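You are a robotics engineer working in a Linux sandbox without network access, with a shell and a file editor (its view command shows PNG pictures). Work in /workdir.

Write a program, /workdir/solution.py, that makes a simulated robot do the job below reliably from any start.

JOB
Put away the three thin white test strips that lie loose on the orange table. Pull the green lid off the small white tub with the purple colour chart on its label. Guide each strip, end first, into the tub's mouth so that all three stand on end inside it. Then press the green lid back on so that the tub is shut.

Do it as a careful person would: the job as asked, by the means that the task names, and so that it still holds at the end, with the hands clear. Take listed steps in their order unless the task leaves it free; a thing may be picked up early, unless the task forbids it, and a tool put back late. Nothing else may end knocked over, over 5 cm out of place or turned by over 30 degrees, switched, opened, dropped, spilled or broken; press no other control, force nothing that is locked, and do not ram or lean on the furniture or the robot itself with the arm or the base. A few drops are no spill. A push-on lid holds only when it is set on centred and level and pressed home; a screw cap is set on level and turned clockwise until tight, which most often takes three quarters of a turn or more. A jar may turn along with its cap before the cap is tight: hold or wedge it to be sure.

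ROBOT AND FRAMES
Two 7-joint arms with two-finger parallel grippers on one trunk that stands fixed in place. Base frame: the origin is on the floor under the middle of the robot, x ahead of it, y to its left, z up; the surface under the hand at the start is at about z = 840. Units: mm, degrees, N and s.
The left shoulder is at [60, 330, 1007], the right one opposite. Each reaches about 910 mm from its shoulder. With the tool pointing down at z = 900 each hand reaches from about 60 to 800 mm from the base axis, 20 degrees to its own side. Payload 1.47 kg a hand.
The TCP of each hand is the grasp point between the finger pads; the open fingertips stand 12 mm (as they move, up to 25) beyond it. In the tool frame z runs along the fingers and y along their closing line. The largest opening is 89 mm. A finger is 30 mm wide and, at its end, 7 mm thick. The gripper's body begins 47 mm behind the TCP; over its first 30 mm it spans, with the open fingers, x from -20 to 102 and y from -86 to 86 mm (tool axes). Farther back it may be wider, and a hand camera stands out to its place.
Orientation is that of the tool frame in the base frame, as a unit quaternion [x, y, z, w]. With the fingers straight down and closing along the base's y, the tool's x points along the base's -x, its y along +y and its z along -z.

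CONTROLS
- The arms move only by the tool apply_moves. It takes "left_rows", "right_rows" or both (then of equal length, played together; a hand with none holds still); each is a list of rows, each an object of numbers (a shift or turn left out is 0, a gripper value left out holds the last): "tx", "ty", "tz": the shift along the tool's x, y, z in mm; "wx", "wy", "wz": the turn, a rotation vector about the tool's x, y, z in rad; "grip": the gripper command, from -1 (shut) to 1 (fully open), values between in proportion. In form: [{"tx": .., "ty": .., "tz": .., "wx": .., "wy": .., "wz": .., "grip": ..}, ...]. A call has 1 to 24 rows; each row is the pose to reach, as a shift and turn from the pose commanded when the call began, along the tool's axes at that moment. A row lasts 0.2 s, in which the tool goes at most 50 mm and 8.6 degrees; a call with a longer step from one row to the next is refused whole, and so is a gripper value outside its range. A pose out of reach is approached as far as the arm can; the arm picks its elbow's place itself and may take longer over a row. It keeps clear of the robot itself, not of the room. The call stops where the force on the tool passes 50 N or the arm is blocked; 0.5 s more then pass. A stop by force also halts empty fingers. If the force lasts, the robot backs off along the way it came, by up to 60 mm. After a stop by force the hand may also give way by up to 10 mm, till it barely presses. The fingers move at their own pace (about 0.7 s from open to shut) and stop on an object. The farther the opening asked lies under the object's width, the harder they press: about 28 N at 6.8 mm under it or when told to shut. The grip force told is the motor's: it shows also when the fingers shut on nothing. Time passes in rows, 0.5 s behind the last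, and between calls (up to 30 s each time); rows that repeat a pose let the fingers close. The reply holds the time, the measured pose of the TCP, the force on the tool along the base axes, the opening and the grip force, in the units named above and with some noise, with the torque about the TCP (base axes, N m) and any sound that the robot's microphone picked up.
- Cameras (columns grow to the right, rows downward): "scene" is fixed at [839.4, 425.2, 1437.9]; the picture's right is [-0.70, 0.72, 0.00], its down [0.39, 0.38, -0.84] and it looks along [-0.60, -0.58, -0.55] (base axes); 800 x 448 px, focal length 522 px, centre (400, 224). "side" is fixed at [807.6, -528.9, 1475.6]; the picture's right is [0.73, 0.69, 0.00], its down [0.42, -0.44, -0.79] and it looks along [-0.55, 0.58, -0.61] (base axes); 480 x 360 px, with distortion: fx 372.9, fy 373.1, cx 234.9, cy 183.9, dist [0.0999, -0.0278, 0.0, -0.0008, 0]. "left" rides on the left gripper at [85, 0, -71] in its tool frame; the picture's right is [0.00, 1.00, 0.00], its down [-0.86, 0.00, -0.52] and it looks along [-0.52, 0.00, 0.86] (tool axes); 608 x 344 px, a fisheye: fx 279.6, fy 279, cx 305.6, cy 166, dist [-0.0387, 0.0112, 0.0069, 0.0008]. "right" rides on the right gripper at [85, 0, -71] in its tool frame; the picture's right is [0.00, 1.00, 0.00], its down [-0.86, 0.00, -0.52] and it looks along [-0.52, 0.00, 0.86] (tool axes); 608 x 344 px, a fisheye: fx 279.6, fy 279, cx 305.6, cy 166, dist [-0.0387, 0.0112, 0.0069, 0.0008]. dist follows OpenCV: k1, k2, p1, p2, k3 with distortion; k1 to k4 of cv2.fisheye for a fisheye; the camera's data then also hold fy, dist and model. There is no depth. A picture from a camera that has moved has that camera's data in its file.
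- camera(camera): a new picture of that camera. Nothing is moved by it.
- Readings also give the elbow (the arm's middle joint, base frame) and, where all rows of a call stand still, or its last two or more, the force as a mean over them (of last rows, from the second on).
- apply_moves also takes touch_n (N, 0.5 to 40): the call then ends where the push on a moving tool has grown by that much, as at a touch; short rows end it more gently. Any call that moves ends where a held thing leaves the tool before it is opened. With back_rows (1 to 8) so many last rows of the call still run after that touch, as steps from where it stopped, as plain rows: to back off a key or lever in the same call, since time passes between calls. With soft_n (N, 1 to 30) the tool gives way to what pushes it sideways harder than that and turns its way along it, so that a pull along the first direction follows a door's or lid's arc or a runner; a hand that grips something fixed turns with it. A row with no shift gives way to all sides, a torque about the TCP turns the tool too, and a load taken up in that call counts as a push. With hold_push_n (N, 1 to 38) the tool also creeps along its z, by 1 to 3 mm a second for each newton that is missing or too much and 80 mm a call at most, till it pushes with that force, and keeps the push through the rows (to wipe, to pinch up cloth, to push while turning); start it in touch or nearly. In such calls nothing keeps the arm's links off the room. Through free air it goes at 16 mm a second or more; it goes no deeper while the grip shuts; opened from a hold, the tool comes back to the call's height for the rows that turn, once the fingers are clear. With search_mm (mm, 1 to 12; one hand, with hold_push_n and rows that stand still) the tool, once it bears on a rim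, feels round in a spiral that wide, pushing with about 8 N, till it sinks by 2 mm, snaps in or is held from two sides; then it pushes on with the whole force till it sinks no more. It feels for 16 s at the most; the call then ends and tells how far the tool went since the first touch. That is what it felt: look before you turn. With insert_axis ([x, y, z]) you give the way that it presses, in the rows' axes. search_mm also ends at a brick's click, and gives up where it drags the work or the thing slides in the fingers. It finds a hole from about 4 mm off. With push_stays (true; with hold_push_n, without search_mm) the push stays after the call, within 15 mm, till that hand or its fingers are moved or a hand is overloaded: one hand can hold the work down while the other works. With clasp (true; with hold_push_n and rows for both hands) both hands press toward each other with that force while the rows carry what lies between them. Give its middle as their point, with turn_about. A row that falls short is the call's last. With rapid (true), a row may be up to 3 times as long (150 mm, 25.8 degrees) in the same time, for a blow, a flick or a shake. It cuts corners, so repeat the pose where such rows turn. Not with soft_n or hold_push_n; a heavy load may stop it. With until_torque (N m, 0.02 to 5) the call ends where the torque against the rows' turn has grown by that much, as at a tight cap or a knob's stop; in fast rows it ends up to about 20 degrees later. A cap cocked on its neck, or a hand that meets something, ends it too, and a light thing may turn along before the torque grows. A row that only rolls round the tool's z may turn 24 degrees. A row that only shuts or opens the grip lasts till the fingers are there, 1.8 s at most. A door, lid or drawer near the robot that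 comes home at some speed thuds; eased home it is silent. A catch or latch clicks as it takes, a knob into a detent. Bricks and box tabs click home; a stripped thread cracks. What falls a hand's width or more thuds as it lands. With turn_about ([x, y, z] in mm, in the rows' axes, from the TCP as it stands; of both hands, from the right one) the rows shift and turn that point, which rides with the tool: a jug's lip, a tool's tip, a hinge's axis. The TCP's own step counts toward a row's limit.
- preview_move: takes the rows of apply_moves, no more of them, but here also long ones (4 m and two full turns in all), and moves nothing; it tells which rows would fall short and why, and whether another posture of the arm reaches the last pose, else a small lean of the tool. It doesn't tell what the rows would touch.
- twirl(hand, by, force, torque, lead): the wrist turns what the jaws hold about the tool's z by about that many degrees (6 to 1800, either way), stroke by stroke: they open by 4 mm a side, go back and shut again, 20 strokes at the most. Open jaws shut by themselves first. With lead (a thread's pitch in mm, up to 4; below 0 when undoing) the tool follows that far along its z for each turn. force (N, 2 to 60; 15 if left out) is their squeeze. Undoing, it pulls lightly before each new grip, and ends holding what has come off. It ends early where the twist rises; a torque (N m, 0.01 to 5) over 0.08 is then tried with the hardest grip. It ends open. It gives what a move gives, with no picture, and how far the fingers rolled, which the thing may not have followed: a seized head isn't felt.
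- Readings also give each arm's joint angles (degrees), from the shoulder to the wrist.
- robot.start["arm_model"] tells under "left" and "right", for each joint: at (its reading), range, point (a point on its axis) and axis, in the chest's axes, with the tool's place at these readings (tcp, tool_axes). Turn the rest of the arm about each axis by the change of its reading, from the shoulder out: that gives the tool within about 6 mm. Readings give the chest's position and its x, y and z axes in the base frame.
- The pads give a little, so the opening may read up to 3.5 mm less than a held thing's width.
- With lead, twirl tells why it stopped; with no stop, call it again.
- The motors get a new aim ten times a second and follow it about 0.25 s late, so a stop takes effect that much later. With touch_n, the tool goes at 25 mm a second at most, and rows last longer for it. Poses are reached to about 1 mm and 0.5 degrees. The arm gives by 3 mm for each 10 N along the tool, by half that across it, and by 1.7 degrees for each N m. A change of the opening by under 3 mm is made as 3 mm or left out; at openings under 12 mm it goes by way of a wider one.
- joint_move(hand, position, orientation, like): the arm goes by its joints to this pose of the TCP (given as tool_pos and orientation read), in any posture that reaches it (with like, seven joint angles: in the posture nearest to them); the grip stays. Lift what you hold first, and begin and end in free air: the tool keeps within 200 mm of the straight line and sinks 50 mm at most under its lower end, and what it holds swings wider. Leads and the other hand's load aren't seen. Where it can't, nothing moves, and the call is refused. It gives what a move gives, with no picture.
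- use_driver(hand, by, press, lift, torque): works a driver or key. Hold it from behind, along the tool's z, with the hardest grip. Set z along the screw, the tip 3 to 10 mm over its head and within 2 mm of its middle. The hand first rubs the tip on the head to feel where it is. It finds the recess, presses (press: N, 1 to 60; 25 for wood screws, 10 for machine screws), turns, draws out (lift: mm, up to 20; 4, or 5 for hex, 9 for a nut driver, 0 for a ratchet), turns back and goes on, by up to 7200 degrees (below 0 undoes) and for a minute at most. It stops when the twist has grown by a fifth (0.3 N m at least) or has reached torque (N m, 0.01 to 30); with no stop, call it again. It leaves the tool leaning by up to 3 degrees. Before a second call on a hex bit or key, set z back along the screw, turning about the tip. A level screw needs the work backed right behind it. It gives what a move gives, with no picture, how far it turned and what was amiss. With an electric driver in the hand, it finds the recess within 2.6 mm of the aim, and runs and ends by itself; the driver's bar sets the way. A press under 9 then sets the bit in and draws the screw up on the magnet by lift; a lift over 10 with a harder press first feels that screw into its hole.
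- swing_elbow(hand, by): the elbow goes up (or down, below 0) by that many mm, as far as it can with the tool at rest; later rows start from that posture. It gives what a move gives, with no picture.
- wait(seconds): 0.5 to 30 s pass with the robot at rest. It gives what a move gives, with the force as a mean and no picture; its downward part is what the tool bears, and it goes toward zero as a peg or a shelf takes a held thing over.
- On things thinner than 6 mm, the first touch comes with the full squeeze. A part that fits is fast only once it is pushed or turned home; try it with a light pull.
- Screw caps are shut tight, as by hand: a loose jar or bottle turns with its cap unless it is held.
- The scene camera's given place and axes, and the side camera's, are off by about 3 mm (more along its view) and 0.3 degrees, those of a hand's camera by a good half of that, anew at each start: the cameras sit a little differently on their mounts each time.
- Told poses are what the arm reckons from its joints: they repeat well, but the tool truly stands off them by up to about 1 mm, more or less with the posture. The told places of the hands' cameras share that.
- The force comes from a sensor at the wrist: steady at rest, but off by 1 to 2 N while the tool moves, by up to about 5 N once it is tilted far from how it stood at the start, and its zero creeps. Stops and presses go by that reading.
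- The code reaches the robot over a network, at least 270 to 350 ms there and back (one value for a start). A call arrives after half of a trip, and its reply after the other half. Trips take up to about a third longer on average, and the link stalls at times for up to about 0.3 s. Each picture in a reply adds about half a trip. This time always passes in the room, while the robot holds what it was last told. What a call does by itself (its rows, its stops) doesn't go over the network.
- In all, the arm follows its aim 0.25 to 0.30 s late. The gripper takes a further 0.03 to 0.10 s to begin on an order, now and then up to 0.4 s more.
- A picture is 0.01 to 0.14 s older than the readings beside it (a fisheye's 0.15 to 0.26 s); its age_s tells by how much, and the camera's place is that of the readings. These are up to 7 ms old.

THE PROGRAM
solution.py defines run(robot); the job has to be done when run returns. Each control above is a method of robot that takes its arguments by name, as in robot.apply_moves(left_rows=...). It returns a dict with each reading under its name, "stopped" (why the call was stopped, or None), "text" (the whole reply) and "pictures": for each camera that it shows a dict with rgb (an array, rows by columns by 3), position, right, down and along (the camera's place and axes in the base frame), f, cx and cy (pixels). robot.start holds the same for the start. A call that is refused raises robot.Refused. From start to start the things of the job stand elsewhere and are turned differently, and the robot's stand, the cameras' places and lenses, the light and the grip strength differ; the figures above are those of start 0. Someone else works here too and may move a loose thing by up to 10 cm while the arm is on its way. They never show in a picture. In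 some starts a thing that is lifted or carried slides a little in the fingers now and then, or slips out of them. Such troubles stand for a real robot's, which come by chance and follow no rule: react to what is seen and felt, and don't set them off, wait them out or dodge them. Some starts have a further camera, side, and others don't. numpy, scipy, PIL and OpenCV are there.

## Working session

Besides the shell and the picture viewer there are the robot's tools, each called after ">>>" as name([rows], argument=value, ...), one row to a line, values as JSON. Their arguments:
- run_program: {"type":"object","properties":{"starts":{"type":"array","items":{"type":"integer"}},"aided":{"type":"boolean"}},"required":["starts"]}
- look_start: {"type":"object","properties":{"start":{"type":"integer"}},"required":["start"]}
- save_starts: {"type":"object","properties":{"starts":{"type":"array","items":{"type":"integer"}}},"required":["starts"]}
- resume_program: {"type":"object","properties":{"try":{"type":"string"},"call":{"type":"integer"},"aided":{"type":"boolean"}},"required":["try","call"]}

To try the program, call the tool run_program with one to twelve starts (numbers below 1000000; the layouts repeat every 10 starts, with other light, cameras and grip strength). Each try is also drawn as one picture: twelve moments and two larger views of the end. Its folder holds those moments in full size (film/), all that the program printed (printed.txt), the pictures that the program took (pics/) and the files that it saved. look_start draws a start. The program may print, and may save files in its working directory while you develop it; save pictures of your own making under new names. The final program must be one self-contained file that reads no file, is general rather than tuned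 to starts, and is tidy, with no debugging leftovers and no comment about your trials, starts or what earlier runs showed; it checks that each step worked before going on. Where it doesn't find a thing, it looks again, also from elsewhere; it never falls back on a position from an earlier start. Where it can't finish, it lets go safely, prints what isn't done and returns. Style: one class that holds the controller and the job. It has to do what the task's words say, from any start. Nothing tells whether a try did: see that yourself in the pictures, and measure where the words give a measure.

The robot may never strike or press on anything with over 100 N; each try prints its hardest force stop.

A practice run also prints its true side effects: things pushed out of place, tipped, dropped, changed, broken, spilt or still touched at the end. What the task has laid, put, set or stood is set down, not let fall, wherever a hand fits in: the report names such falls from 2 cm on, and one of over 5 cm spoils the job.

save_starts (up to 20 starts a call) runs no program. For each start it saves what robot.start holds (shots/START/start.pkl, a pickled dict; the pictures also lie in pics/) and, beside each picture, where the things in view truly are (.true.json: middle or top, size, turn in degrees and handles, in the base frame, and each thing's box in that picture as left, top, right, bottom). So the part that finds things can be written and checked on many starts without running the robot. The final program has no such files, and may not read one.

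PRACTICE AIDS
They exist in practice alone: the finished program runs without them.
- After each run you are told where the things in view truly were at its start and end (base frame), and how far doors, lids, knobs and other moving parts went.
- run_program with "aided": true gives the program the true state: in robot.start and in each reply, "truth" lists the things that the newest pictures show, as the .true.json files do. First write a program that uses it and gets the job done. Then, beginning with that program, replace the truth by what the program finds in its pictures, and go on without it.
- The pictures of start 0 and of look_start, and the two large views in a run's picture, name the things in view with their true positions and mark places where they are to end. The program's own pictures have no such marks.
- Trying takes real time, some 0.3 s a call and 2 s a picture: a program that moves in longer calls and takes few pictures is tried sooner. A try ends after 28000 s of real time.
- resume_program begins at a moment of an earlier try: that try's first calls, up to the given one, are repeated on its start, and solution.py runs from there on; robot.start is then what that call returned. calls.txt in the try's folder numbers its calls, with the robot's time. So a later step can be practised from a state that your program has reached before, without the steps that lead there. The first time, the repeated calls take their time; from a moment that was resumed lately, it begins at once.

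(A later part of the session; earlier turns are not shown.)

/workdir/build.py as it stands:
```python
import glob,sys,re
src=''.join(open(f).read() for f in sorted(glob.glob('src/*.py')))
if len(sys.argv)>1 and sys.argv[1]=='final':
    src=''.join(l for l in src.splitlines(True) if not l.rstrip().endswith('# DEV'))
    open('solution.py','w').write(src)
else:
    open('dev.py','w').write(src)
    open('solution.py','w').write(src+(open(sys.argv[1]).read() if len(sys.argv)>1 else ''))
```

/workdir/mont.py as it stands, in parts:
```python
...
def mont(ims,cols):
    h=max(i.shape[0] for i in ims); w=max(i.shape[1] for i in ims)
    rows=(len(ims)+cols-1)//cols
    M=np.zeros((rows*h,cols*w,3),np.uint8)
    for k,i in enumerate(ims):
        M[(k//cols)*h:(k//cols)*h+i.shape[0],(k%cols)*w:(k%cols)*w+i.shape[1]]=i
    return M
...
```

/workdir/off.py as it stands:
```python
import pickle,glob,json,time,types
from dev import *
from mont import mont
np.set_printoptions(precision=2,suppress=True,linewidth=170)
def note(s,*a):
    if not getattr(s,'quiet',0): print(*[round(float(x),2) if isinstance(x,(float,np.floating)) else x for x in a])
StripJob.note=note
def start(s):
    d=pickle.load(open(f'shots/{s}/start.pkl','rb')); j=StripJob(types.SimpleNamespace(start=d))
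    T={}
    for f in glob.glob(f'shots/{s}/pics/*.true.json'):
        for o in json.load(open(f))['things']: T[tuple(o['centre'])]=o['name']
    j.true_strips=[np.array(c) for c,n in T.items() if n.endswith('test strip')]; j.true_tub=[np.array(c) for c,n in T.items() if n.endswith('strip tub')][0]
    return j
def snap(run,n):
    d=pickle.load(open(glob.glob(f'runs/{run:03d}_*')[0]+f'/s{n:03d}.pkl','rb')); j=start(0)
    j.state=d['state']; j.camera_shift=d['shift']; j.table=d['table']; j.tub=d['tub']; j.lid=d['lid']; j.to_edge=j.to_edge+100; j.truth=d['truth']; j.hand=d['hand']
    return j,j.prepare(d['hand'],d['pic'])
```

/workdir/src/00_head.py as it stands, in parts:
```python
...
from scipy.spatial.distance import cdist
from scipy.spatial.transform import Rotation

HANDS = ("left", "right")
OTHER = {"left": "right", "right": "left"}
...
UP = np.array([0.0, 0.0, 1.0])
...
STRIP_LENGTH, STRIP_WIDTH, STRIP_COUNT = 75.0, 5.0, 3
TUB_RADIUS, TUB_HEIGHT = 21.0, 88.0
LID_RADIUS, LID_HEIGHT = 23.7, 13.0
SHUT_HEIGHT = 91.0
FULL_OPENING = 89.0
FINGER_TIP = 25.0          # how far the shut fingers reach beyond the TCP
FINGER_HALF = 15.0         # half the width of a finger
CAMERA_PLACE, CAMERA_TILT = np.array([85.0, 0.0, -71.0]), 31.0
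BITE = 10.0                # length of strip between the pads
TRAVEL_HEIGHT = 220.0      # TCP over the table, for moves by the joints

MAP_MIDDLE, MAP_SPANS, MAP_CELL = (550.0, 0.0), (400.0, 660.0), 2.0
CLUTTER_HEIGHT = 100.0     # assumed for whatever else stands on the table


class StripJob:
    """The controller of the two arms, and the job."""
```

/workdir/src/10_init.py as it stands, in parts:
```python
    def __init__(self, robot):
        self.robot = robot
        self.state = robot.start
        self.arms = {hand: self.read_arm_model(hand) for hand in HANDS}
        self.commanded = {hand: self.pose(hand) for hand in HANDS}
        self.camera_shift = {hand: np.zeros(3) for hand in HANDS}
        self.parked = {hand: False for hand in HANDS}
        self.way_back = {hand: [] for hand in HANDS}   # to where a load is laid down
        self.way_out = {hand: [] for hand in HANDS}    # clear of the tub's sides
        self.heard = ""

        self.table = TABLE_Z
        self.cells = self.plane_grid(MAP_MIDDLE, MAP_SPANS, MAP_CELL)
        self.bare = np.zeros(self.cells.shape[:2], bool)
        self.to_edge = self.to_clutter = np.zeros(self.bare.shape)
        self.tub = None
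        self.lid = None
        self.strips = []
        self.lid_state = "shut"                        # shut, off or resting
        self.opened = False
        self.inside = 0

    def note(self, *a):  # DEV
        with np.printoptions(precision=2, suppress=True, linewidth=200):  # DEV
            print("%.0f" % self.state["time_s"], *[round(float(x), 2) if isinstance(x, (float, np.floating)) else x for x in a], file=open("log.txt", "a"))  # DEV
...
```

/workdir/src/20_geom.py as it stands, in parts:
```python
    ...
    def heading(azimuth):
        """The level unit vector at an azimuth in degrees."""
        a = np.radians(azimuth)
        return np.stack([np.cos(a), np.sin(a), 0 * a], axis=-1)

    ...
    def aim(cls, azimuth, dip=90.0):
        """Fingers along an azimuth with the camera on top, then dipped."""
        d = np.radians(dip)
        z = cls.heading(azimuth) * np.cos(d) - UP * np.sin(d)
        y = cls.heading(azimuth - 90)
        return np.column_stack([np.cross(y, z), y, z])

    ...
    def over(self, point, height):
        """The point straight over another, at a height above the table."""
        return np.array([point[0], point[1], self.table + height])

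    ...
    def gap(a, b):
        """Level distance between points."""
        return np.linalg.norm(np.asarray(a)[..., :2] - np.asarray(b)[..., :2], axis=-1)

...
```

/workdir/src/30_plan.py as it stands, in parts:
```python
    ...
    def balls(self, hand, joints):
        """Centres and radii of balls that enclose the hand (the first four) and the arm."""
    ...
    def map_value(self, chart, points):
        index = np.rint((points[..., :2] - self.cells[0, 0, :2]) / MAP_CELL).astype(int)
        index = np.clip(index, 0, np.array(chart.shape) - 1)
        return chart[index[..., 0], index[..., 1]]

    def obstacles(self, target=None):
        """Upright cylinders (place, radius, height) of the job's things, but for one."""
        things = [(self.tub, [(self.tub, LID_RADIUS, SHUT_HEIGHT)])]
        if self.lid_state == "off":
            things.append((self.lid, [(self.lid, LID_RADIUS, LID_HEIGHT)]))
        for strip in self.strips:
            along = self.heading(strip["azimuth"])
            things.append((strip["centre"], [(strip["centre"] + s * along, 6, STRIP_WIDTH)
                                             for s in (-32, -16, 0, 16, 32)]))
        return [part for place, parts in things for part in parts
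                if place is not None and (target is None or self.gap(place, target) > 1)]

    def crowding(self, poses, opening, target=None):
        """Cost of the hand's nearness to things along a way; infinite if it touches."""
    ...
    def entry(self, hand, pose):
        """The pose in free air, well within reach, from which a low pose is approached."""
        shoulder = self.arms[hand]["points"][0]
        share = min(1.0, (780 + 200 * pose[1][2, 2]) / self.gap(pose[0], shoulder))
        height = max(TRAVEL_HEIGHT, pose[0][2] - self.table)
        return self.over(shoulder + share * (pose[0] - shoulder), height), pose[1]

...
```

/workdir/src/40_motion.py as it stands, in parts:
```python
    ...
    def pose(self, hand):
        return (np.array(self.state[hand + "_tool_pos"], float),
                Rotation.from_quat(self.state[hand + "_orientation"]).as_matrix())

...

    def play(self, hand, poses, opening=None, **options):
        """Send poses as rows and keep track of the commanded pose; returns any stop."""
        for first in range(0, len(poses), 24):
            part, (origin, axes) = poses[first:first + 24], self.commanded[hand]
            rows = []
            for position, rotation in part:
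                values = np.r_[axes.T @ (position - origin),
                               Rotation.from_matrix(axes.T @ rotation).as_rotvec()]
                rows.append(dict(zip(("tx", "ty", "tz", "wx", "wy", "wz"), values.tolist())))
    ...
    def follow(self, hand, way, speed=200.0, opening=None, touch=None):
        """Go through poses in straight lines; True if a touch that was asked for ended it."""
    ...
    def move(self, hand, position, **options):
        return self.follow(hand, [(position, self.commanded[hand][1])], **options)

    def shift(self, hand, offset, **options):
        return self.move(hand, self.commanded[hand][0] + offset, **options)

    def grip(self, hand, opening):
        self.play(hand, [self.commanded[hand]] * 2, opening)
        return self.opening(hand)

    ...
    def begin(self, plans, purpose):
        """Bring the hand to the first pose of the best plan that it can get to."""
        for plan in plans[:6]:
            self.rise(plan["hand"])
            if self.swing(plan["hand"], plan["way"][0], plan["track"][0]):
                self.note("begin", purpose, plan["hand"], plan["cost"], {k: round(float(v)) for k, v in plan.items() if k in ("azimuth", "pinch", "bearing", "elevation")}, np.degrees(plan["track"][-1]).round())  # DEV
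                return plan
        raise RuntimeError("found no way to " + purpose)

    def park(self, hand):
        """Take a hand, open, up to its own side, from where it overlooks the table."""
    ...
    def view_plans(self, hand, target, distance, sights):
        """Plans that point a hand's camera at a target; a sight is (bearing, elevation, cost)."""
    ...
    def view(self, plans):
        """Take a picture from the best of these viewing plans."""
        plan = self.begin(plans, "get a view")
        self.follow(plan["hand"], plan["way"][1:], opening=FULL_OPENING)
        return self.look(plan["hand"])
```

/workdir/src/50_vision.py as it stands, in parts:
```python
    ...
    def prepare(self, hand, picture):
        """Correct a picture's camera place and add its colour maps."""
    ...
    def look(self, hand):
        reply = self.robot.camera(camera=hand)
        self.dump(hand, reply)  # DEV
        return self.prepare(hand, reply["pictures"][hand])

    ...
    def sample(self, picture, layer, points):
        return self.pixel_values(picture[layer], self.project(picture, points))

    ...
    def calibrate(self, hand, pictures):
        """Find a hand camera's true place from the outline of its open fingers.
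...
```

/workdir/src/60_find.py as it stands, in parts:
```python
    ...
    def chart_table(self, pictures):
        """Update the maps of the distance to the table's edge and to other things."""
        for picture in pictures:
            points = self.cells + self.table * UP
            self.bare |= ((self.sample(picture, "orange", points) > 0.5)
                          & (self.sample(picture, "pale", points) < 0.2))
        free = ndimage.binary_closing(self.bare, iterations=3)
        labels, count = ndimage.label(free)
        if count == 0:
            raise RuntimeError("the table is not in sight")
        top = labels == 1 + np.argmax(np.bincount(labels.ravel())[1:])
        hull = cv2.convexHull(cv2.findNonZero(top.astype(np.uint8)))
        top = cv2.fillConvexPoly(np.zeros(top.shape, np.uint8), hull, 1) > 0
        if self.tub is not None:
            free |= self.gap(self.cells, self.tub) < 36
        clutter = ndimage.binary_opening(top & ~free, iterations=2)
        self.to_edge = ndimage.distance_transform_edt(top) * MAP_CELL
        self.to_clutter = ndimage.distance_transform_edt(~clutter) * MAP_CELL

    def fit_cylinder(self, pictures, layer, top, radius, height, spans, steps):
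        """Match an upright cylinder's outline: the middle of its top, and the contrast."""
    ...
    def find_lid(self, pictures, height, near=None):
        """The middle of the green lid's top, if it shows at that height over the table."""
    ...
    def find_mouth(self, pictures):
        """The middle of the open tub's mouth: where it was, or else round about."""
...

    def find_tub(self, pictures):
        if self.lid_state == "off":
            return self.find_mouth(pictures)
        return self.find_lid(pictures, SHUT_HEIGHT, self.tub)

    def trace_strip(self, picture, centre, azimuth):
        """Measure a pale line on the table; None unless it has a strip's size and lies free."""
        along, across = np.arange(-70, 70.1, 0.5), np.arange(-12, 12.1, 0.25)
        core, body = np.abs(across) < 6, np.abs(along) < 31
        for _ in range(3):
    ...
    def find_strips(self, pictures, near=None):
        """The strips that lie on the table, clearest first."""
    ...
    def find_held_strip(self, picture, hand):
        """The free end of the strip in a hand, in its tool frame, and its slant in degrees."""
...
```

```bash
cd /workdir && python3 - <<'E'
import re
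def sub(f,a,b):
    s=open(f).read(); assert s.count(a)==1,(f,a,s.count(a)); open(f,'w').write(s.replace(a,b))
sub('src/60_find.py','''        labels, count = ndimage.label(free)
        if count == 0:
            raise RuntimeError("the table is not in sight")
        top = labels == 1 + np.argmax(np.bincount(labels.ravel())[1:])
        hull = cv2.convexHull(cv2.findNonZero(top.astype(np.uint8)))
        top = cv2.fillConvexPoly(np.zeros(top.shape, np.uint8), hull, 1) > 0
''','''        broad = cv2.morphologyEx(free.astype(np.uint8), cv2.MORPH_OPEN, np.ones((31, 31), np.uint8))
        if not broad.any():
            raise RuntimeError("the table is not in sight")
        top = cv2.fillConvexPoly(0 * broad, cv2.convexHull(cv2.findNonZero(broad)), 1) > 0
''')
sub('src/60_find.py','''    def find_tub(self, pictures):
        if self.lid_state == "off":
            return self.find_mouth(pictures)
        return self.find_lid(pictures, SHUT_HEIGHT, self.tub)
''','''    def find_tub(self, pictures):
        """The tub's place, or None, and whether the lid is on it."""
        place = self.find_lid(pictures, SHUT_HEIGHT, self.tub)
        if place is not None:
            body = np.array([self.over(place, height) for height in range(10, 70, 4)])
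            if max(self.sample(picture, "orange", body).mean() for picture in pictures) < 0.3:
                return place, True
        return (None if self.tub is None else self.find_mouth(pictures)), False
''')
sub('src/30_plan.py','''        if self.lid_state == "off":
            things.append((self.lid, [(self.lid, LID_RADIUS, LID_HEIGHT)]))
''','')
sub('src/30_plan.py','''        things = [(self.tub, [(self.tub, LID_RADIUS, SHUT_HEIGHT)])]
''','''        things = [(self.tub, [(self.tub, LID_RADIUS, SHUT_HEIGHT)]),
                  (self.lid, [(self.lid, LID_RADIUS, LID_HEIGHT)])]
''')
sub('src/10_init.py','''        self.lid = None
        self.strips = []
        self.lid_state = "shut"                        # shut, off or resting
        self.opened = False
        self.inside = 0
''','''        self.lid = None                                # its place while it lies on the table
        self.covered = self.shut = True
        self.strips = []
        self.dismissed = []                            # pale lines that proved to be no strip
        self.inside = 0
''')
E
cat > src/70_job.py <<'E'

    # ------------------------------------------------------------- surveying

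    def get_ready(self):
        """Take the hands aside and calibrate their cameras."""
        first = [self.prepare(hand, self.robot.start["pictures"][hand]) for hand in HANDS]
        for hand, picture in zip(HANDS, first):
            self.park(hand)
            self.calibrate(hand, [picture, self.look(hand)])
        self.chart_table(first)

    def further_views(self):
        """Pictures from other places: round the tub, then all along the table."""
        if self.tub is not None:
            targets = [(hand, self.over(self.tub, 0), 330) for hand in HANDS]
        else:
            targets = []
        for x, y in itertools.product((450, 650), (-130, 130, -380, 380)):
            targets.append(("left" if y > 0 else "right", self.over((x, y), 0), 380))
        for hand, target, distance in targets:
            home = self.azimuth(self.arms[hand]["points"][0] - target)
            plans = self.view_plans(hand, target, distance,
                                    [(home + turn, 65, abs(turn) / 40) for turn in (-40, 0, 40)])
            if plans:
                self.park(OTHER[hand])
                yield self.view(plans)

    def survey(self):
        """Find the tub, the lid and the loose strips, from more places if any is missing."""
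        pictures, strips = [self.look(hand) for hand in HANDS], []
        new, further = pictures[:], self.further_views()
        while new:
            self.chart_table(new)
            tub, self.covered = self.find_tub(pictures)
            self.tub = self.tub if tub is None else tub
            self.lid = None if self.covered else self.find_lid(pictures, LID_HEIGHT)
            known = self.dismissed + [strip["centre"] for strip in strips]
            strips += [strip for strip in self.find_strips(new)
                       if all(self.gap(strip["centre"], place) > 14 for place in known)]
            self.strips = strips
            if (tub is not None and (self.covered or self.lid is not None)
                    and len(strips) + self.inside >= STRIP_COUNT):
                break
            new = list(itertools.islice(further, 1))
            pictures += new
        self.chart_table([])
        self.note("survey", self.tub, self.covered, self.lid, len(strips), self.inside)  # DEV
        self.stand_back()
        if tub is None:
            raise RuntimeError("the tub is not in sight")

    def check_tub(self, picture):
        """Update the tub's place from a close picture; it must still be about where it was."""
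        place = (self.find_lid([picture], SHUT_HEIGHT, self.tub) if self.covered
                 else self.find_mouth([picture]))
        if place is None:
            raise RuntimeError("the tub is out of sight")
        moved, self.tub = self.gap(place, self.tub), place
        if moved > 15:
            raise RuntimeError("the tub has moved")

    # ------------------------------------------------------- the tub and lid

    def hold_way(self, hand, azimuth):
        """From free air down beside the tub, then forward until the fingers flank it."""
        rotation, ahead = self.aim(azimuth, 10), self.heading(azimuth)
        grasp = self.over(self.tub, 54) - 13 * ahead
        ready = grasp - 70 * ahead + 10 * UP, rotation
        return [self.entry(hand, ready), ready, (grasp, rotation)]

    def down_way(self, hand, place, azimuth, heights):
        """From free air straight down over a place, fingers first."""
        way = [(self.over(place, height), self.aim(azimuth)) for height in heights]
        return [self.entry(hand, way[0])] + way

    def plan_lid_work(self, lid_options):
        """Plans for one hand to hold the tub, each with its partner's plan for the lid."""
        pairs = []
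        for holder in HANDS:
            options = []
            for azimuth in range(-180, 180, 15):
                way = self.hold_way(holder, azimuth)
                options.append(dict(way=way, azimuth=azimuth, cost=self.crowding(way[:2], WIDE)
                                    + self.crowding(way[1:], WIDE, self.tub)))
            holds = {hold["azimuth"]: hold for hold in self.plan(holder, options)}
            options = [dict(option, azimuth=azimuth) for azimuth in holds
                       for option in lid_options(OTHER[holder], azimuth)]
            for partner in self.plan(OTHER[holder], options):
                hold = holds[partner["azimuth"]]
                room = self.arm_gap(hold, partner, meet=self.tub)
                if room > 5:
                    cost = hold["cost"] + partner["cost"] + 3 * max(0, 1 - room / 50)
                    pairs.append(dict(hold, partner=partner, cost=cost))
        return sorted(pairs, key=lambda pair: pair["cost"])

    def hold_tub(self, plans):
        """Grip the tub from the side, looking afresh before each stretch; returns the plan."""
        plan = self.begin(plans, "hold the tub")
        hand = plan["hand"]
        for stage in (1, 2):
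            self.check_tub(self.look(hand))
            way = self.hold_way(hand, plan["azimuth"])
            self.way_out[hand] = way[stage - 1::-1]
            self.follow(hand, [way[stage]], speed=240 / stage ** 2, opening=WIDE)
        self.check_tub(self.look(hand))
        self.follow(hand, self.hold_way(hand, plan["azimuth"])[2:], speed=30)
        if abs(self.grip(hand, 0) - 2 * TUB_RADIUS) > 5:
            raise RuntimeError("the tub is not in the fingers")
        self.note("holding", self.tub, self.opening(hand), self.force(hand))  # DEV
        return plan

    def release_tub(self, hand):
        """Make sure that the tub stands on the table, open and draw back."""
        if self.opening(hand) < WIDE - 5:
            self.shift(hand, -25 * UP, speed=5, touch=3)
            self.note("tub down", self.pose(hand)[0])  # DEV
            self.grip(hand, WIDE)
        way, self.way_out[hand] = self.way_out[hand], []
        self.follow(hand, way, speed=120)

    def plan_lid_place(self, hold):
        """A way for the lid from over the tub to a bare spot beside it."""
        hand, rotation = OTHER[hold["hand"]], self.aim(hold["azimuth"])
        options = []
        for turn, distance in itertools.product(range(-80, 81, 20), (100, 140, 180)):
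            spot = self.tub + distance * self.heading(hold["azimuth"] + turn)
            way = [(self.over(place, height), rotation)
                   for place, height in ((self.tub, LID_CARRY), (spot, LID_CARRY), (spot, 38))]
            edge = self.map_value(self.to_edge, spot)
            room = min([self.gap(spot, place) - radius for place, radius, _ in self.obstacles()]
                       + [self.map_value(self.to_clutter, spot) - 20, edge])
            if room > LID_RADIUS + 8:
                options.append(dict(way=way, cost=distance / 150 + 5 * max(0, 1 - room / 100)
                                    + self.crowding(way[1:], WIDE)))
        for plan in self.plan(hand, options, from_here=True):
            if self.arm_gap(hold, plan, meet=self.tub) > 5:
                return plan["way"]
        raise RuntimeError("found no place for the lid")

    def grip_lid(self, hand, place, height):
        if self.move(hand, self.over(place, height), speed=25, touch=6):
            raise RuntimeError("the fingers met something beside the lid")
        if abs(self.grip(hand, 0) - 2 * LID_RADIUS) > 4:
            raise RuntimeError("the lid is not in the fingers")
        self.note("lid gripped", self.opening(hand), self.force(hand))  # DEV

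    def open_tub(self):
        """Hold the tub, pull the lid straight off and lay it on the table."""
        hold = self.hold_tub(self.plan_lid_work(lambda hand, azimuth: [
            dict(way=self.down_way(hand, self.tub, azimuth, (LID_CARRY, SHUT_HEIGHT)), cost=0)]))
        hand = self.begin([hold["partner"]], "reach the lid")["hand"]
        self.move(hand, self.over(self.tub, LID_CARRY), opening=WIDE - 6)
        way = self.plan_lid_place(hold)
        self.check_tub(self.look(hand))
        self.grip_lid(hand, self.tub, SHUT_HEIGHT + LID_GRIP)
        self.shut = False
        self.move(hand, self.over(self.tub, LID_CARRY), speed=7.5)
        self.note("pulled", self.opening(hand), self.force(hand), self.force(hold["hand"]))  # DEV
        self.look(hold["hand"])  # DEV
        self.way_back[hand] = way[1:]
        self.lay_down(hand)

    def shut_tub(self):
        """Hold the tub, set the lid on it and press it home."""
        if self.lid is None:
            raise RuntimeError("the lid is not in sight")

        def options(hand, azimuth):
            for turn in (0, -45, 45, -90, 90):
                way = self.down_way(hand, self.lid, azimuth + turn, (70, 24, LID_CARRY))
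                yield dict(way=way + self.down_way(hand, self.tub, azimuth, (LID_CARRY, 100))[1:],
                           cost=abs(turn) / 90 + self.crowding(way[:3], WIDE, self.lid))

        hold = self.hold_tub(self.plan_lid_work(options))
        plan = self.begin([hold["partner"]], "reach the lid")
        hand = plan["hand"]
        self.check_lid(hand)
        self.move(hand, self.over(self.lid, 45), opening=WIDE - 6)
        self.check_lid(hand)
        self.grip_lid(hand, self.lid, LID_HEIGHT + LID_GRIP + 1)
        lifted = self.over(self.lid, LID_CARRY), self.commanded[hand][1]
        hover = self.over(self.tub, LID_CARRY), self.aim(hold["azimuth"])
        self.way_back[hand] = [lifted, (self.over(self.lid, 38), lifted[1])]
        self.follow(hand, [lifted, hover], speed=150)
        self.way_back[hand].insert(0, hover)
        self.seat_lid(hand)
        self.way_back[hand] = []
        self.grip(hand, WIDE - 6)
        self.press_lid(hand)

    def check_lid(self, hand):
        """Update the lying lid's place from a close picture."""
        place = self.find_lid([self.look(hand)], LID_HEIGHT, self.lid)
        if place is None or self.gap(place, self.lid) > 15:
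            raise RuntimeError("the lid has moved")
        self.lid = place

    def seat_lid(self, hand):
        """Lower the held lid over the tub's mouth, feeling for it if it lands on the rim."""
        position = self.pose(hand)[0]
        top, quality = self.fit_cylinder(
            [self.look(h) for h in HANDS], "green", position - LID_GRIP * UP,
            LID_RADIUS, LID_HEIGHT, (12, 12, 12), (2, 0.5, 0.15))
        self.note("lid held", top - position, quality)  # DEV
        if quality < 0.5:
            raise RuntimeError("the lid does not lie level in the fingers")
        on_rim = self.over(self.tub, TUB_HEIGHT + LID_HEIGHT) + position - top
        self.move(hand, on_rim + 4 * UP, speed=25, touch=3)
        self.move(hand, on_rim - 14 * UP, speed=4, touch=3)
        self.note("lowered", self.pose(hand)[0] - on_rim, self.force(hand))  # DEV
        if self.pose(hand)[0][2] > on_rim[2] - 5:
            self.play(hand, [self.commanded[hand]] * 4, hold_push_n=8, search_mm=6)
            self.note("searched", self.pose(hand)[0] - on_rim, self.force(hand))  # DEV
        if self.pose(hand)[0][2] > on_rim[2] - 5:
            self.shift(hand, 30 * UP, speed=30)
            self.commanded[hand] = self.pose(hand)
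            raise RuntimeError("the lid did not go over the rim")

    def press_lid(self, hand):
        """Press on the lid's middle with the fingertips until it snaps home."""
        self.move(hand, self.over(self.tub, SHUT_HEIGHT + FINGER_TIP + 9), speed=60)
        self.grip(hand, 14)
        home = self.over(self.tub, SHUT_HEIGHT + FINGER_TIP)
        self.heard = ""
        for force in (25, 38):
            self.move(hand, home - 16 * UP, speed=5.3, touch=force)
            self.note("pressed", force, self.pose(hand)[0] - home, self.force(hand), self.heard)  # DEV
            self.move(hand, home + 5 * UP, speed=40)
            if "snap" in self.heard:
                break
        self.move(hand, home - 5 * UP, speed=2.5, touch=3)
        self.note("lid height", self.pose(hand)[0] - home, self.force(hand))  # DEV
        self.shut = "snap" in self.heard
        self.move(hand, self.over(self.tub, LID_CARRY))
        self.look(OTHER[hand])  # DEV
        if not self.shut:
            raise RuntimeError("the lid did not go home")

    # ------------------------------------------------------------ the strips

    def pinch_place(self, strip, azimuth):
        """Where the TCP goes for the pads to take a strip's end."""
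        return strip["centre"] + (STRIP_LENGTH / 2 + FINGER_HALF - BITE) * self.heading(azimuth)

    def insert_way(self, azimuth, tip):
        """Poses that bring a held strip's tip over the mouth, and then all of it inside."""
        rotation, ahead = self.aim(azimuth, 18), self.heading(azimuth)
        corner = rotation @ [-FINGER_HALF, 0, FINGER_TIP]
        return [(self.over(self.tub, TUB_HEIGHT + 18) - rotation @ tip, rotation),
                (self.over(self.tub, TUB_HEIGHT - 7) + 9 * ahead - corner, rotation)]

    def plan_strips(self):
        """Plans for either hand to take either end of any strip and bring it into the tub."""
        options = {hand: [] for hand in HANDS}
        inserts = {azimuth: self.insert_way(azimuth, STRIP_TIP) for azimuth in range(-180, 180, 30)}
        costs = {azimuth: self.crowding(way, 8, self.tub) for azimuth, way in inserts.items()}
        for rank, strip in enumerate(self.strips):
            for hand, pinch in itertools.product(HANDS, strip["azimuth"] + np.array([0, 180])):
                way = self.down_way(hand, self.pinch_place(strip, pinch), pinch, (FINGER_TIP, 170))
                cost = self.crowding(way[:2], 36, strip["centre"]) + rank / 3
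                for azimuth, insert in inserts.items():
                    if self.heading(azimuth) @ self.heading(pinch) > -0.8:
                        options[hand].append(dict(way=way + insert, cost=cost + costs[azimuth],
                                                  strip=strip, pinch=pinch, azimuth=azimuth))
        return sorted((plan for hand in HANDS for plan in self.plan(hand, options[hand])),
                      key=lambda plan: plan["cost"])

    def check_strip(self, hand, strip):
        """A strip as a close picture shows it; it must still be about where it was."""
        for seen in self.find_strips([self.look(hand)], strip["centre"]):
            turn = (seen["azimuth"] - strip["azimuth"] + 90) % 180 - 90
            if self.gap(seen["centre"], strip["centre"]) < 12 and abs(turn) < 10:
                return dict(seen, azimuth=strip["azimuth"] + turn)
        raise RuntimeError("no strip lies where one was seen")

    def pinch_strip(self, plan):
        """Come down over a strip's end, feel for the table and shut the fingers on it."""
        hand, strip = plan["hand"], dict(plan["strip"], azimuth=plan["pinch"])
        for height, opening in ((60, 36), (FINGER_TIP + 10, 18)):
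            strip = self.check_strip(hand, strip)
            place = self.pinch_place(strip, strip["azimuth"])
            self.follow(hand, [(self.over(place, height), self.aim(strip["azimuth"]))],
                        opening=opening)
        self.move(hand, self.over(place, FINGER_TIP + 4), speed=40)
        if not self.move(hand, self.over(place, FINGER_TIP - 7), speed=2.5, touch=2.5):
            raise RuntimeError("the fingers did not reach the table")
        self.note("table at", self.pose(hand)[0], self.commanded[hand][0])  # DEV
        self.shift(hand, 0.6 * UP)
        self.grip(hand, 0)
        self.note("pinched", self.opening(hand), self.force(hand))  # DEV

    def plan_watch(self, work):
        """Plans for the free hand to see the tub and the strip over it from the side."""
        sights = [(work["azimuth"] + side * turn, elevation,
                   abs(turn - 85) / 40 + abs(elevation - 45) / 15)
                  for side in (1, -1) for turn in (40, 60, 80, 100, 120) for elevation in (35, 45, 55)]
        stay = dict(work, track=work["track"][-4:])
        for distance in (260, 340, 420):
            plans = self.view_plans(OTHER[work["hand"]], self.over(self.tub, 90), distance, sights)
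            plans = [plan for plan in plans if self.arm_gap(stay, plan) > 25]
            if plans:
                return plans
        return []

    def stow_strip(self):
        """Pick up a strip, lower it into the tub under the other hand's camera and let go."""
        plans = (dict(plan, watch=self.plan_watch(plan)) for plan in self.plan_strips()[:12])
        plan = self.begin((plan for plan in plans if plan["watch"]), "take a strip")
        hand = plan["hand"]
        self.pinch_strip(plan)
        position, rotation = self.commanded[hand]
        lifted, hover = (self.over(position, 170), rotation), plan["way"][-2]
        self.way_back[hand] = [lifted, (position + 12 * UP, rotation)]
        self.follow(hand, [lifted, hover], speed=150)
        self.way_back[hand].insert(0, hover)

        picture = self.view(plan["watch"])
        held = self.find_held_strip(picture, hand)
        if held is None:
            raise RuntimeError("no strip shows in the fingers")
        self.check_tub(picture)
        hover, inside = self.insert_way(plan["azimuth"], held[0])
        self.follow(hand, [hover], speed=60)
        if self.follow(hand, [inside], speed=25, touch=3):
            raise RuntimeError("the strip did not go into the tub")
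        self.check_tub(self.look(OTHER[hand]))

        self.way_back[hand] = []
        self.grip(hand, 8)
        self.shift(hand, 85 * UP, speed=80)
        if self.find_held_strip(self.look(OTHER[hand]), hand):
            raise RuntimeError("the strip stayed in the fingers")
        self.inside += 1

    # --------------------------------------------------------------- the job

    def lay_down(self, hand):
        """Take a hand's load along its way back and set it on the table."""
        way, self.way_back[hand] = self.way_back[hand], []
        self.follow(hand, way, speed=150)
        self.shift(hand, -23 * UP, speed=5, touch=3)
        self.note("laid down", self.pose(hand)[0])  # DEV
        self.grip(hand, min(self.opening(hand) + 16, FULL_OPENING))

    def stand_back(self):
        """Let go of everything without dropping it, and park the hands."""
        for hand in sorted(HANDS, key=lambda h: (bool(self.way_out[h]), bool(self.way_back[h]))):
            if self.way_back[hand]:
                self.lay_down(hand)
            elif self.way_out[hand]:
                self.release_tub(hand)
            elif self.state[hand + "_finger_force"] > 5:
                self.grip(hand, self.opening(hand) + 14)
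            self.park(hand)

    def next_step(self):
        if self.covered and (self.strips or not self.shut):
            return self.open_tub
        if self.strips:
            return self.stow_strip
        return None if self.covered else self.shut_tub

    def run(self):
        self.get_ready()
        setbacks = 0
        while setbacks < 3:
            try:
                self.stand_back()
                self.survey()
                step = self.next_step()
                if step is None:
                    break
                step()
            except (RuntimeError, self.robot.Refused) as trouble:
                setbacks += 1
                self.note("SETBACK", trouble)  # DEV
                print("Setback:", trouble)
        self.stand_back()
        print("inside", self.inside, "shut", self.shut)


def run(robot):
    StripJob(robot).run()
E
python3 - <<'E'
def sub(f,a,b):
    s=open(f).read(); assert s.count(a)==1,(f,a,s.count(a)); open(f,'w').write(s.replace(a,b))
open('ed.py','w').write('''def sub(f,a,b):
    f='src/'+[x for x in __import__('os').listdir('src') if x.startswith(str(f))][0]
    s=open(f).read(); assert s.count(a)==1,(f,a,s.count(a)); open(f,'w').write(s.replace(a,b))
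def func(f,name,new):
    import re
    f='src/'+[x for x in __import__('os').listdir('src') if x.startswith(str(f))][0]
    s=open(f).read(); m=re.search(r'^    def '+name+r'\\(.*?(?=^\\n+(?:    (?:def |@|# -)|def )|\\Z)',s,re.S|re.M); assert m,name
    open(f,'w').write(s[:m.start()]+new.strip('\\n')+'\\n'+s[m.end():])
''')
sub('src/00_head.py','''BITE = 10.0                # length of strip between the pads
''','''BITE = 10.0                # length of strip between the pads
STRIP_TIP = np.array([BITE - STRIP_LENGTH - FINGER_HALF, 0.0, FINGER_TIP - 4])
WIDE = 70.0                # opening that passes the tub or the lid
LID_GRIP = 10.5            # TCP over the top of a held lid
LID_CARRY = 135.0          # TCP over the table while the lid is carried
''')
E
python3 - <<'E'
from ed import *
func(30,'arm_gap','''
    def arm_gap(self, first, second, meet=None):
        """The least room between two planned ways; the hands may meet over one place."""
        (a, radii), (b, _) = (self.balls(p["hand"], p["track"]) for p in (first, second))
        room = cdist(a.reshape(-1, 3), b.reshape(-1, 3)).reshape(a.shape[:2] + b.shape[:2])
        room = room.min(axis=0) - radii[:, None, None] - radii
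        if meet is not None:
            beyond = (b[:, 0] - meet) @ self.heading(first["azimuth"]) > -15
            facing = (b[:, 3] - b[:, 0]) @ self.heading(first["azimuth"]) > 88
            room[:4, beyond & facing, :4] = np.inf
        return room.min()
''')
sub(40,'''    def play(self''','''    def force(self, hand):
        return np.array(self.state[hand + "_ft_force"])

    def play(self''')
sub(40,'for plan in plans[:6]:','for plan in itertools.islice(plans, 6):')
E
tail -3 src/30_plan.py; echo >> src/30_plan.py; python3 build.py
cat > t.py <<'E'
from off import *
ims=[]
for s in range(10):
    j=start(s); j.quiet=1; t=time.time()
    for h in HANDS: j.calibrate(h,[j.prepare(h,j.state['pictures'][h])])
    P=[j.prepare(h,j.state['pictures'][h]) for h in HANDS]
    j.chart_table(P); j.tub,c=j.find_tub(P); j.chart_table(P); j.strips=S=j.find_strips(P)
    print(s,c,(j.tub-j.true_tub)[:2],len(S),round(time.time()-t,1)); t=time.time()
    pl=j.plan_lid_work(lambda hand, azimuth: [dict(way=j.down_way(hand, j.tub, azimuth, (LID_CARRY, SHUT_HEIGHT)), cost=0)])
    print('  hold',len(pl),[(p['hand'],p['azimuth'],round(p['cost'],1)) for p in pl[:4]],round(time.time()-t,1)); t=time.time()
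    pl=j.plan_strips()
    print('  strips',len(pl),round(time.time()-t,1)); t=time.time()
    for st in S:
        q=[p for p in pl if p['strip'] is st]
        w=j.plan_watch(q[0]) if q else []
        print('     ',st['centre'][:2].round(),len(q),[(p['hand'],round(p['pinch']),p['azimuth'],round(float(p['cost']),1)) for p in q[:2]],len(w),[(p['bearing'],p['elevation'],round(float(p['cost']),1)) for p in w[:1]],round(time.time()-t,1)); t=time.time()
    if s in(0,7,8,9): ims.append(np.dstack([j.bare*120,np.clip(j.to_clutter*4,0,255),(j.to_edge>0)*120]).astype(np.uint8))
cv2.imwrite('view/a.png',mont(ims,2))
E
python3 t.py
```

```text
            facing = (b[:, 3] - b[:, 0]) @ self.heading(first["azimuth"]) > 88
            room[:4, beyond & facing, :4] = np.inf
        return room.min()
0 True [-1.5  1.7] 3 1.9
  hold 13 [('right', 105, np.float64(5.6)), ('left', -105, np.float64(5.8)), ('right', 120, np.float64(6.0)), ('left', -90, np.float64(6.6))] 0.3
  strips 25 0.4
      [ 484. -116.] 13 [('left', 81, 90, 0.8), ('right', 81, 120, 1.0)] 1 [(130, 55, 1.9)] 0.3
      [464. 123.] 6 [('right', 81, 150, 1.4), ('left', 81, 90, 1.4)] 17 [(70, 45, 0.2)] 0.2
      [ 504. -227.] 6 [('right', 81, 150, 2.7), ('right', 81, 120, 2.8)] 17 [(70, 45, 0.2)] 0.1
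1 True [-1.65  1.2 ] 3 1.8
  hold 13 [('left', -150, np.float64(9.6)), ('right', 120, np.float64(11.6)), ('right', 135, np.float64(12.2)), ('left', -135, np.float64(15.0))] 0.3
  strips 23 0.4
      [484. -65.] 11 [('right', 81, 150, 1.5), ('right', 81, 120, 2.4)] 18 [(70, 45, 0.2)] 0.2
      [ 504. -176.] 8 [('right', 80, 150, 3.0), ('right', 80, 120, 3.9)] 18 [(70, 45, 0.2)] 0.2
      [463. 171.] 4 [('left', 81, 120, 6.7), ('left', 81, 60, 9.8)] 2 [(200, 35, 0.9)] 0.1
2 True [-3.85  1.8 ] 3 1.9
  hold 5 [('right', 75, np.float64(8.8)), ('right', 60, np.float64(9.7)), ('right', 105, np.float64(19.4)), ('right', 90, np.float64(19.4))] 0.3
  strips 16 0.4
      [464. 224.] 3 [('left', 260, -60, 2.8), ('left', 260, -90, 3.1)] 11 [(-140, 45, 0.2)] 0.2
      [485. -18.] 8 [('left', 80, 90, 3.5), ('right', 80, 90, 3.7)] 0 [] 0.4
      [ 505. -127.] 5 [('right', 260, 0, 4.1), ('left', 80, 90, 5.1)] 5 [(80, 45, 0.2)] 0.2
3 True [-1.65  1.8 ] 4 1.9
  hold 11 [('right', 15, np.float64(3.8)), ('right', 120, np.float64(5.2)), ('right', 30, np.float64(5.2)), ('right', 75, np.float64(5.4))] 0.3
  strips 23 0.5
      [415. 222.] 4 [('left', 80, 60, 1.1), ('left', 80, 30, 1.2)] 1 [(-40, 45, 3.2)] 0.2
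      [ 455. -128.] 11 [('right', 260, -30, 1.3), ('right', 260, 0, 1.4)] 1 [(70, 45, 0.4)] 0.2
      [435. -15.] 6 [('right', 261, -30, 2.4), ('left', 261, -90, 2.5)] 1 [(70, 45, 0.4)] 0.2
      [ 702. -160.] 2 [('right', 134, 120, 4.0), ('right', 134, 150, 5.6)] 18 [(220, 45, 0.4)] 0.2
4 True [ 0.85 -1.  ] 2 1.9
  hold 11 [('left', -90, np.float64(3.8)), ('right', 15, np.float64(4.0)), ('right', 120, np.float64(4.2)), ('left', -105, np.float64(4.2))] 0.3
  strips 24 0.3
      [486. -17.] 13 [('left', 80, 90, 1.1), ('left', 80, 60, 1.2)] 1 [(210, 35, 3.3)] 0.4
      [ 507. -128.] 11 [('right', 260, -30, 1.3), ('right', 260, 0, 1.4)] 2 [(70, 45, 0.4)] 0.1
5 True [-1.  -0.5] 3 1.9
  hold 13 [('right', 120, np.float64(14.0)), ('right', 135, np.float64(14.7)), ('left', -150, np.float64(15.3)), ('left', -135, np.float64(17.8))] 0.3
  strips 25 0.5
      [ 484. -117.] 9 [('right', 80, 150, 3.7), ('right', 80, 120, 7.3)] 20 [(70, 45, 0.2)] 0.2
      [ 503. -227.] 4 [('right', 80, 150, 5.2), ('right', 80, 120, 8.8)] 20 [(70, 45, 0.2)] 0.2
      [464. 122.] 12 [('right', 80, 150, 5.2), ('right', 80, 120, 8.8)] 20 [(70, 45, 0.2)] 0.2
6 True [-1.65  1.  ] 3 1.9
  hold 12 [('left', -150, np.float64(8.3)), ('right', 120, np.float64(10.2)), ('right', 135, np.float64(12.2)), ('right', 105, np.float64(16.3))] 0.3
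  strips 36 0.5
      [486. -18.] 14 [('right', 81, 150, 1.0), ('right', 81, 120, 1.5)] 17 [(70, 45, 0.2)] 0.2
      [464. 221.] 10 [('left', 260, -150, 3.1), ('left', 260, -120, 3.2)] 11 [(-70, 45, 0.2)] 0.2
      [ 506. -129.] 12 [('right', 81, 150, 2.8), ('right', 81, 120, 3.3)] 17 [(70, 45, 0.2)] 0.2
7 True [-2.35 -0.5 ] 3 1.8
  hold 5 [('right', 75, np.float64(9.3)), ('right', 60, np.float64(11.9)), ('right', 30, np.float64(19.0)), ('right', 105, np.float64(19.4))] 0.3
  strips 18 0.5
      [465. 172.] 6 [('left', 260, -60, 2.9), ('left', 80, 90, 4.1)] 11 [(-140, 45, 0.2)] 0.2
      [ 505. -181.] 4 [('right', 260, 0, 4.5), ('left', 80, 90, 4.6)] 5 [(80, 45, 0.2)] 0.1
      [485. -67.] 8 [('left', 80, 90, 4.2), ('left', 260, -60, 4.3)] 0 [] 0.4
8 True [-4.65 -1.5 ] 3 1.8
  hold 4 [('right', 75, np.float64(7.9)), ('right', 60, np.float64(10.2)), ('right', 90, np.float64(15.3)), ('right', 30, np.float64(21.8))] 0.3
  strips 16 0.5
      [536. -18.] 7 [('left', 81, 90, 3.4), ('right', 261, 30, 3.6)] 0 [] 0.4
      [516. 221.] 4 [('left', 261, -60, 3.1), ('left', 81, 90, 4.6)] 11 [(-140, 45, 0.2)] 0.1
      [ 556. -130.] 5 [('right', 260, 30, 3.4), ('left', 80, 90, 5.1)] 8 [(110, 45, 0.2)] 0.2
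9 True [-0.85  2.  ] 3 1.9
  hold 14 [('left', -75, np.float64(4.1)), ('left', -90, np.float64(5.0)), ('right', 75, np.float64(6.2)), ('right', 90, np.float64(7.7))] 0.3
  strips 21 0.4
      [434. -68.] 5 [('right', 260, -30, 2.2), ('left', 260, -90, 2.2)] 4 [(70, 45, 0.4)] 0.1
      [415. 172.] 9 [('left', 80, 60, 1.3), ('left', 80, 90, 1.3)] 5 [(-60, 45, 0.9)] 0.3
      [ 453. -178.] 7 [('right', 260, -30, 1.7), ('right', 260, 0, 1.8)] 4 [(70, 45, 0.4)] 0.2
```

View /workdir/view/a.png

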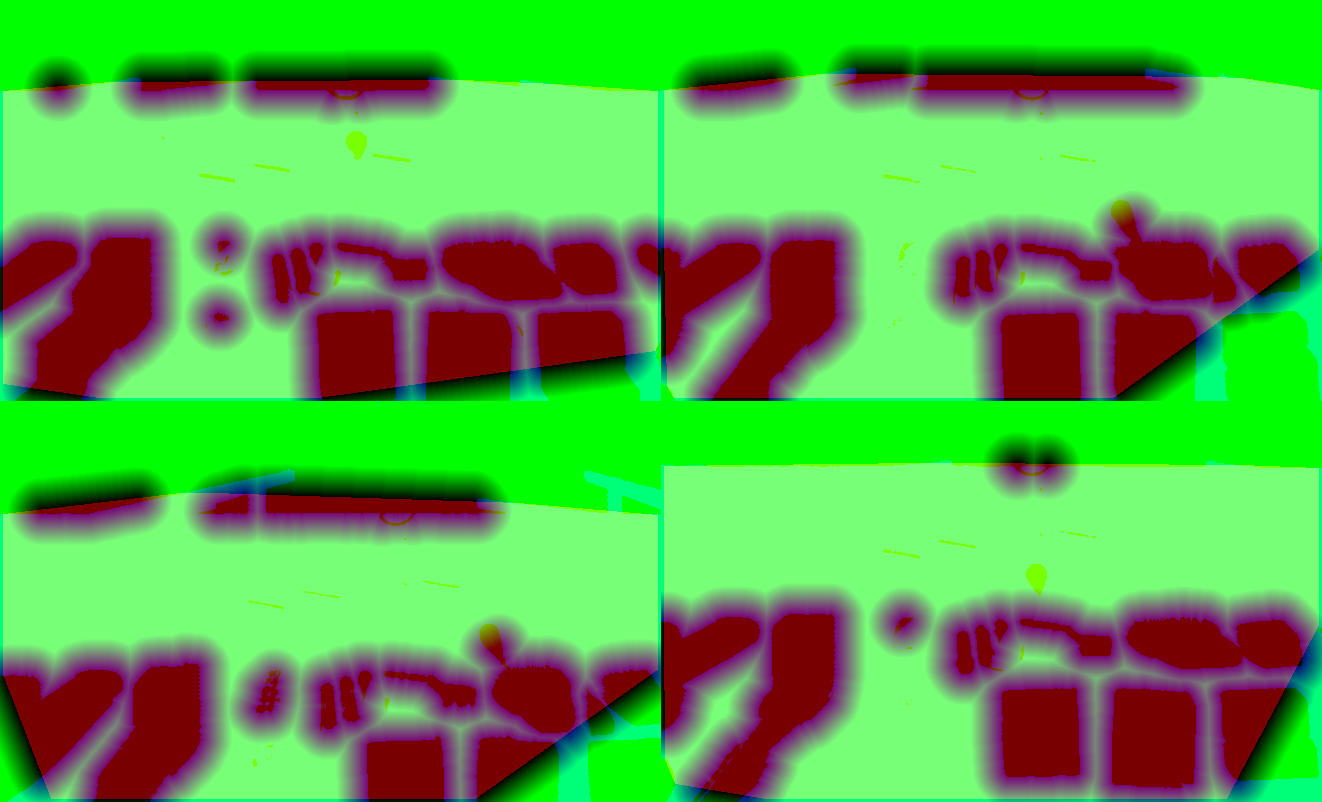

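```bash
cd /workdir && python3 - <<'E'
from ed import *
sub(60,'''        if self.tub is not None:
            free |= self.gap(self.cells, self.tub) < 36
        clutter = ndimage.binary_opening(top & ~free, iterations=2)
        self.to_edge = ndimage.distance_transform_edt(top) * MAP_CELL
''','''        columns = np.flatnonzero(broad.any(axis=0))[::4]
        slope, offset = siegelslopes(broad[:, columns].argmax(axis=0), columns)
        row, column = np.indices(top.shape)
        top &= row >= offset + slope * column      # its legs show in front of the near edge
        if self.tub is not None:
            free |= self.gap(self.cells, self.tub) < 36
        self.to_edge = ndimage.distance_transform_edt(top) * MAP_CELL
        clutter = ndimage.binary_opening((self.to_edge > 10) & ~free, iterations=2)
''')
sub(0,'''import Rotation
''','''import Rotation
from scipy.stats import siegelslopes
''')
E
python3 build.py && python3 t.py | grep -A1 True | head -12
```

```text
0 True [-1.5  1.7] 3 2.0
  hold 13 [('right', 90, np.float64(3.9)), ('right', 0, np.float64(4.2)), ('left', -90, np.float64(4.8)), ('right', 105, np.float64(5.2))] 0.3
--
1 True [-1.65  1.2 ] 3 1.9
  hold 13 [('right', 105, np.float64(3.6)), ('right', 120, np.float64(3.6)), ('right', 15, np.float64(3.8)), ('right', 90, np.float64(4.3))] 0.3
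--
2 True [-3.85  1.8 ] 3 1.8
  hold 5 [('right', 30, np.float64(7.1)), ('right', 75, np.float64(8.8)), ('right', 60, np.float64(9.7)), ('right', 105, np.float64(19.4))] 0.3
--
3 True [-1.65  1.8 ] 4 1.9
  hold 11 [('right', 15, np.float64(3.8)), ('right', 120, np.float64(5.2)), ('right', 30, np.float64(5.2)), ('right', 75, np.float64(5.4))] 0.3
--
```

>>> run_program(starts=[0], aided=true)

```text
start 0: the program ran to its end; ended at 101 s after 47 calls; force stops 0; side effects: none; picture: runs/011_start0/film.png
truly, at the start (base frame, mm): chlorine strip tub middle [432.0, 51.0, 884.0], turned -18.0 degrees; chlorine test strip middle [464.0, 123.0, 842.0], turned -10.0 degrees; chlorine test strip middle [484.0, -117.0, 842.0], turned 170.0 degrees; chlorine test strip middle [504.0, -227.0, 842.0], turned -10.0 degrees; chlorine strip tub lid middle [432.0, 51.0, 924.0], turned -18.0 degrees; scrubbing brush middle [650.0, 283.0, 882.0], turned -86.0 degrees; grout brush middle [664.0, 98.0, 848.0], turned -90.0 degrees
truly, at the end (base frame, mm): chlorine strip tub middle [434.0, 51.0, 884.0], turned -18.0 degrees; chlorine test strip middle [464.0, 123.0, 842.0], turned -10.0 degrees; chlorine test strip middle [484.0, -117.0, 842.0], turned 170.0 degrees; chlorine test strip middle [504.0, -227.0, 842.0], turned -10.0 degrees; biofilm spray trigger middle [660.0, -523.0, 1065.0], turned to -0.0 degrees (shut 0.0, open 20.0)
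truly, parts that move: biofilm spray trigger turns from 0 (shut) to 20 (open) degrees: -0 at the start, -0 to -0 on the way, -0 at the end; power key slides from 0 (shut) to 2 (open) mm: -0 at the start, -0 to -0 on the way, -0 at the end; zero key slides from 0 (shut) to 2 (open) mm: -0 at the start, -0 to -0 on the way, -0 at the end
Setback: no strip lies where one was seen
Setback: no strip lies where one was seen
Setback: no strip lies where one was seen
inside 0 shut False
```

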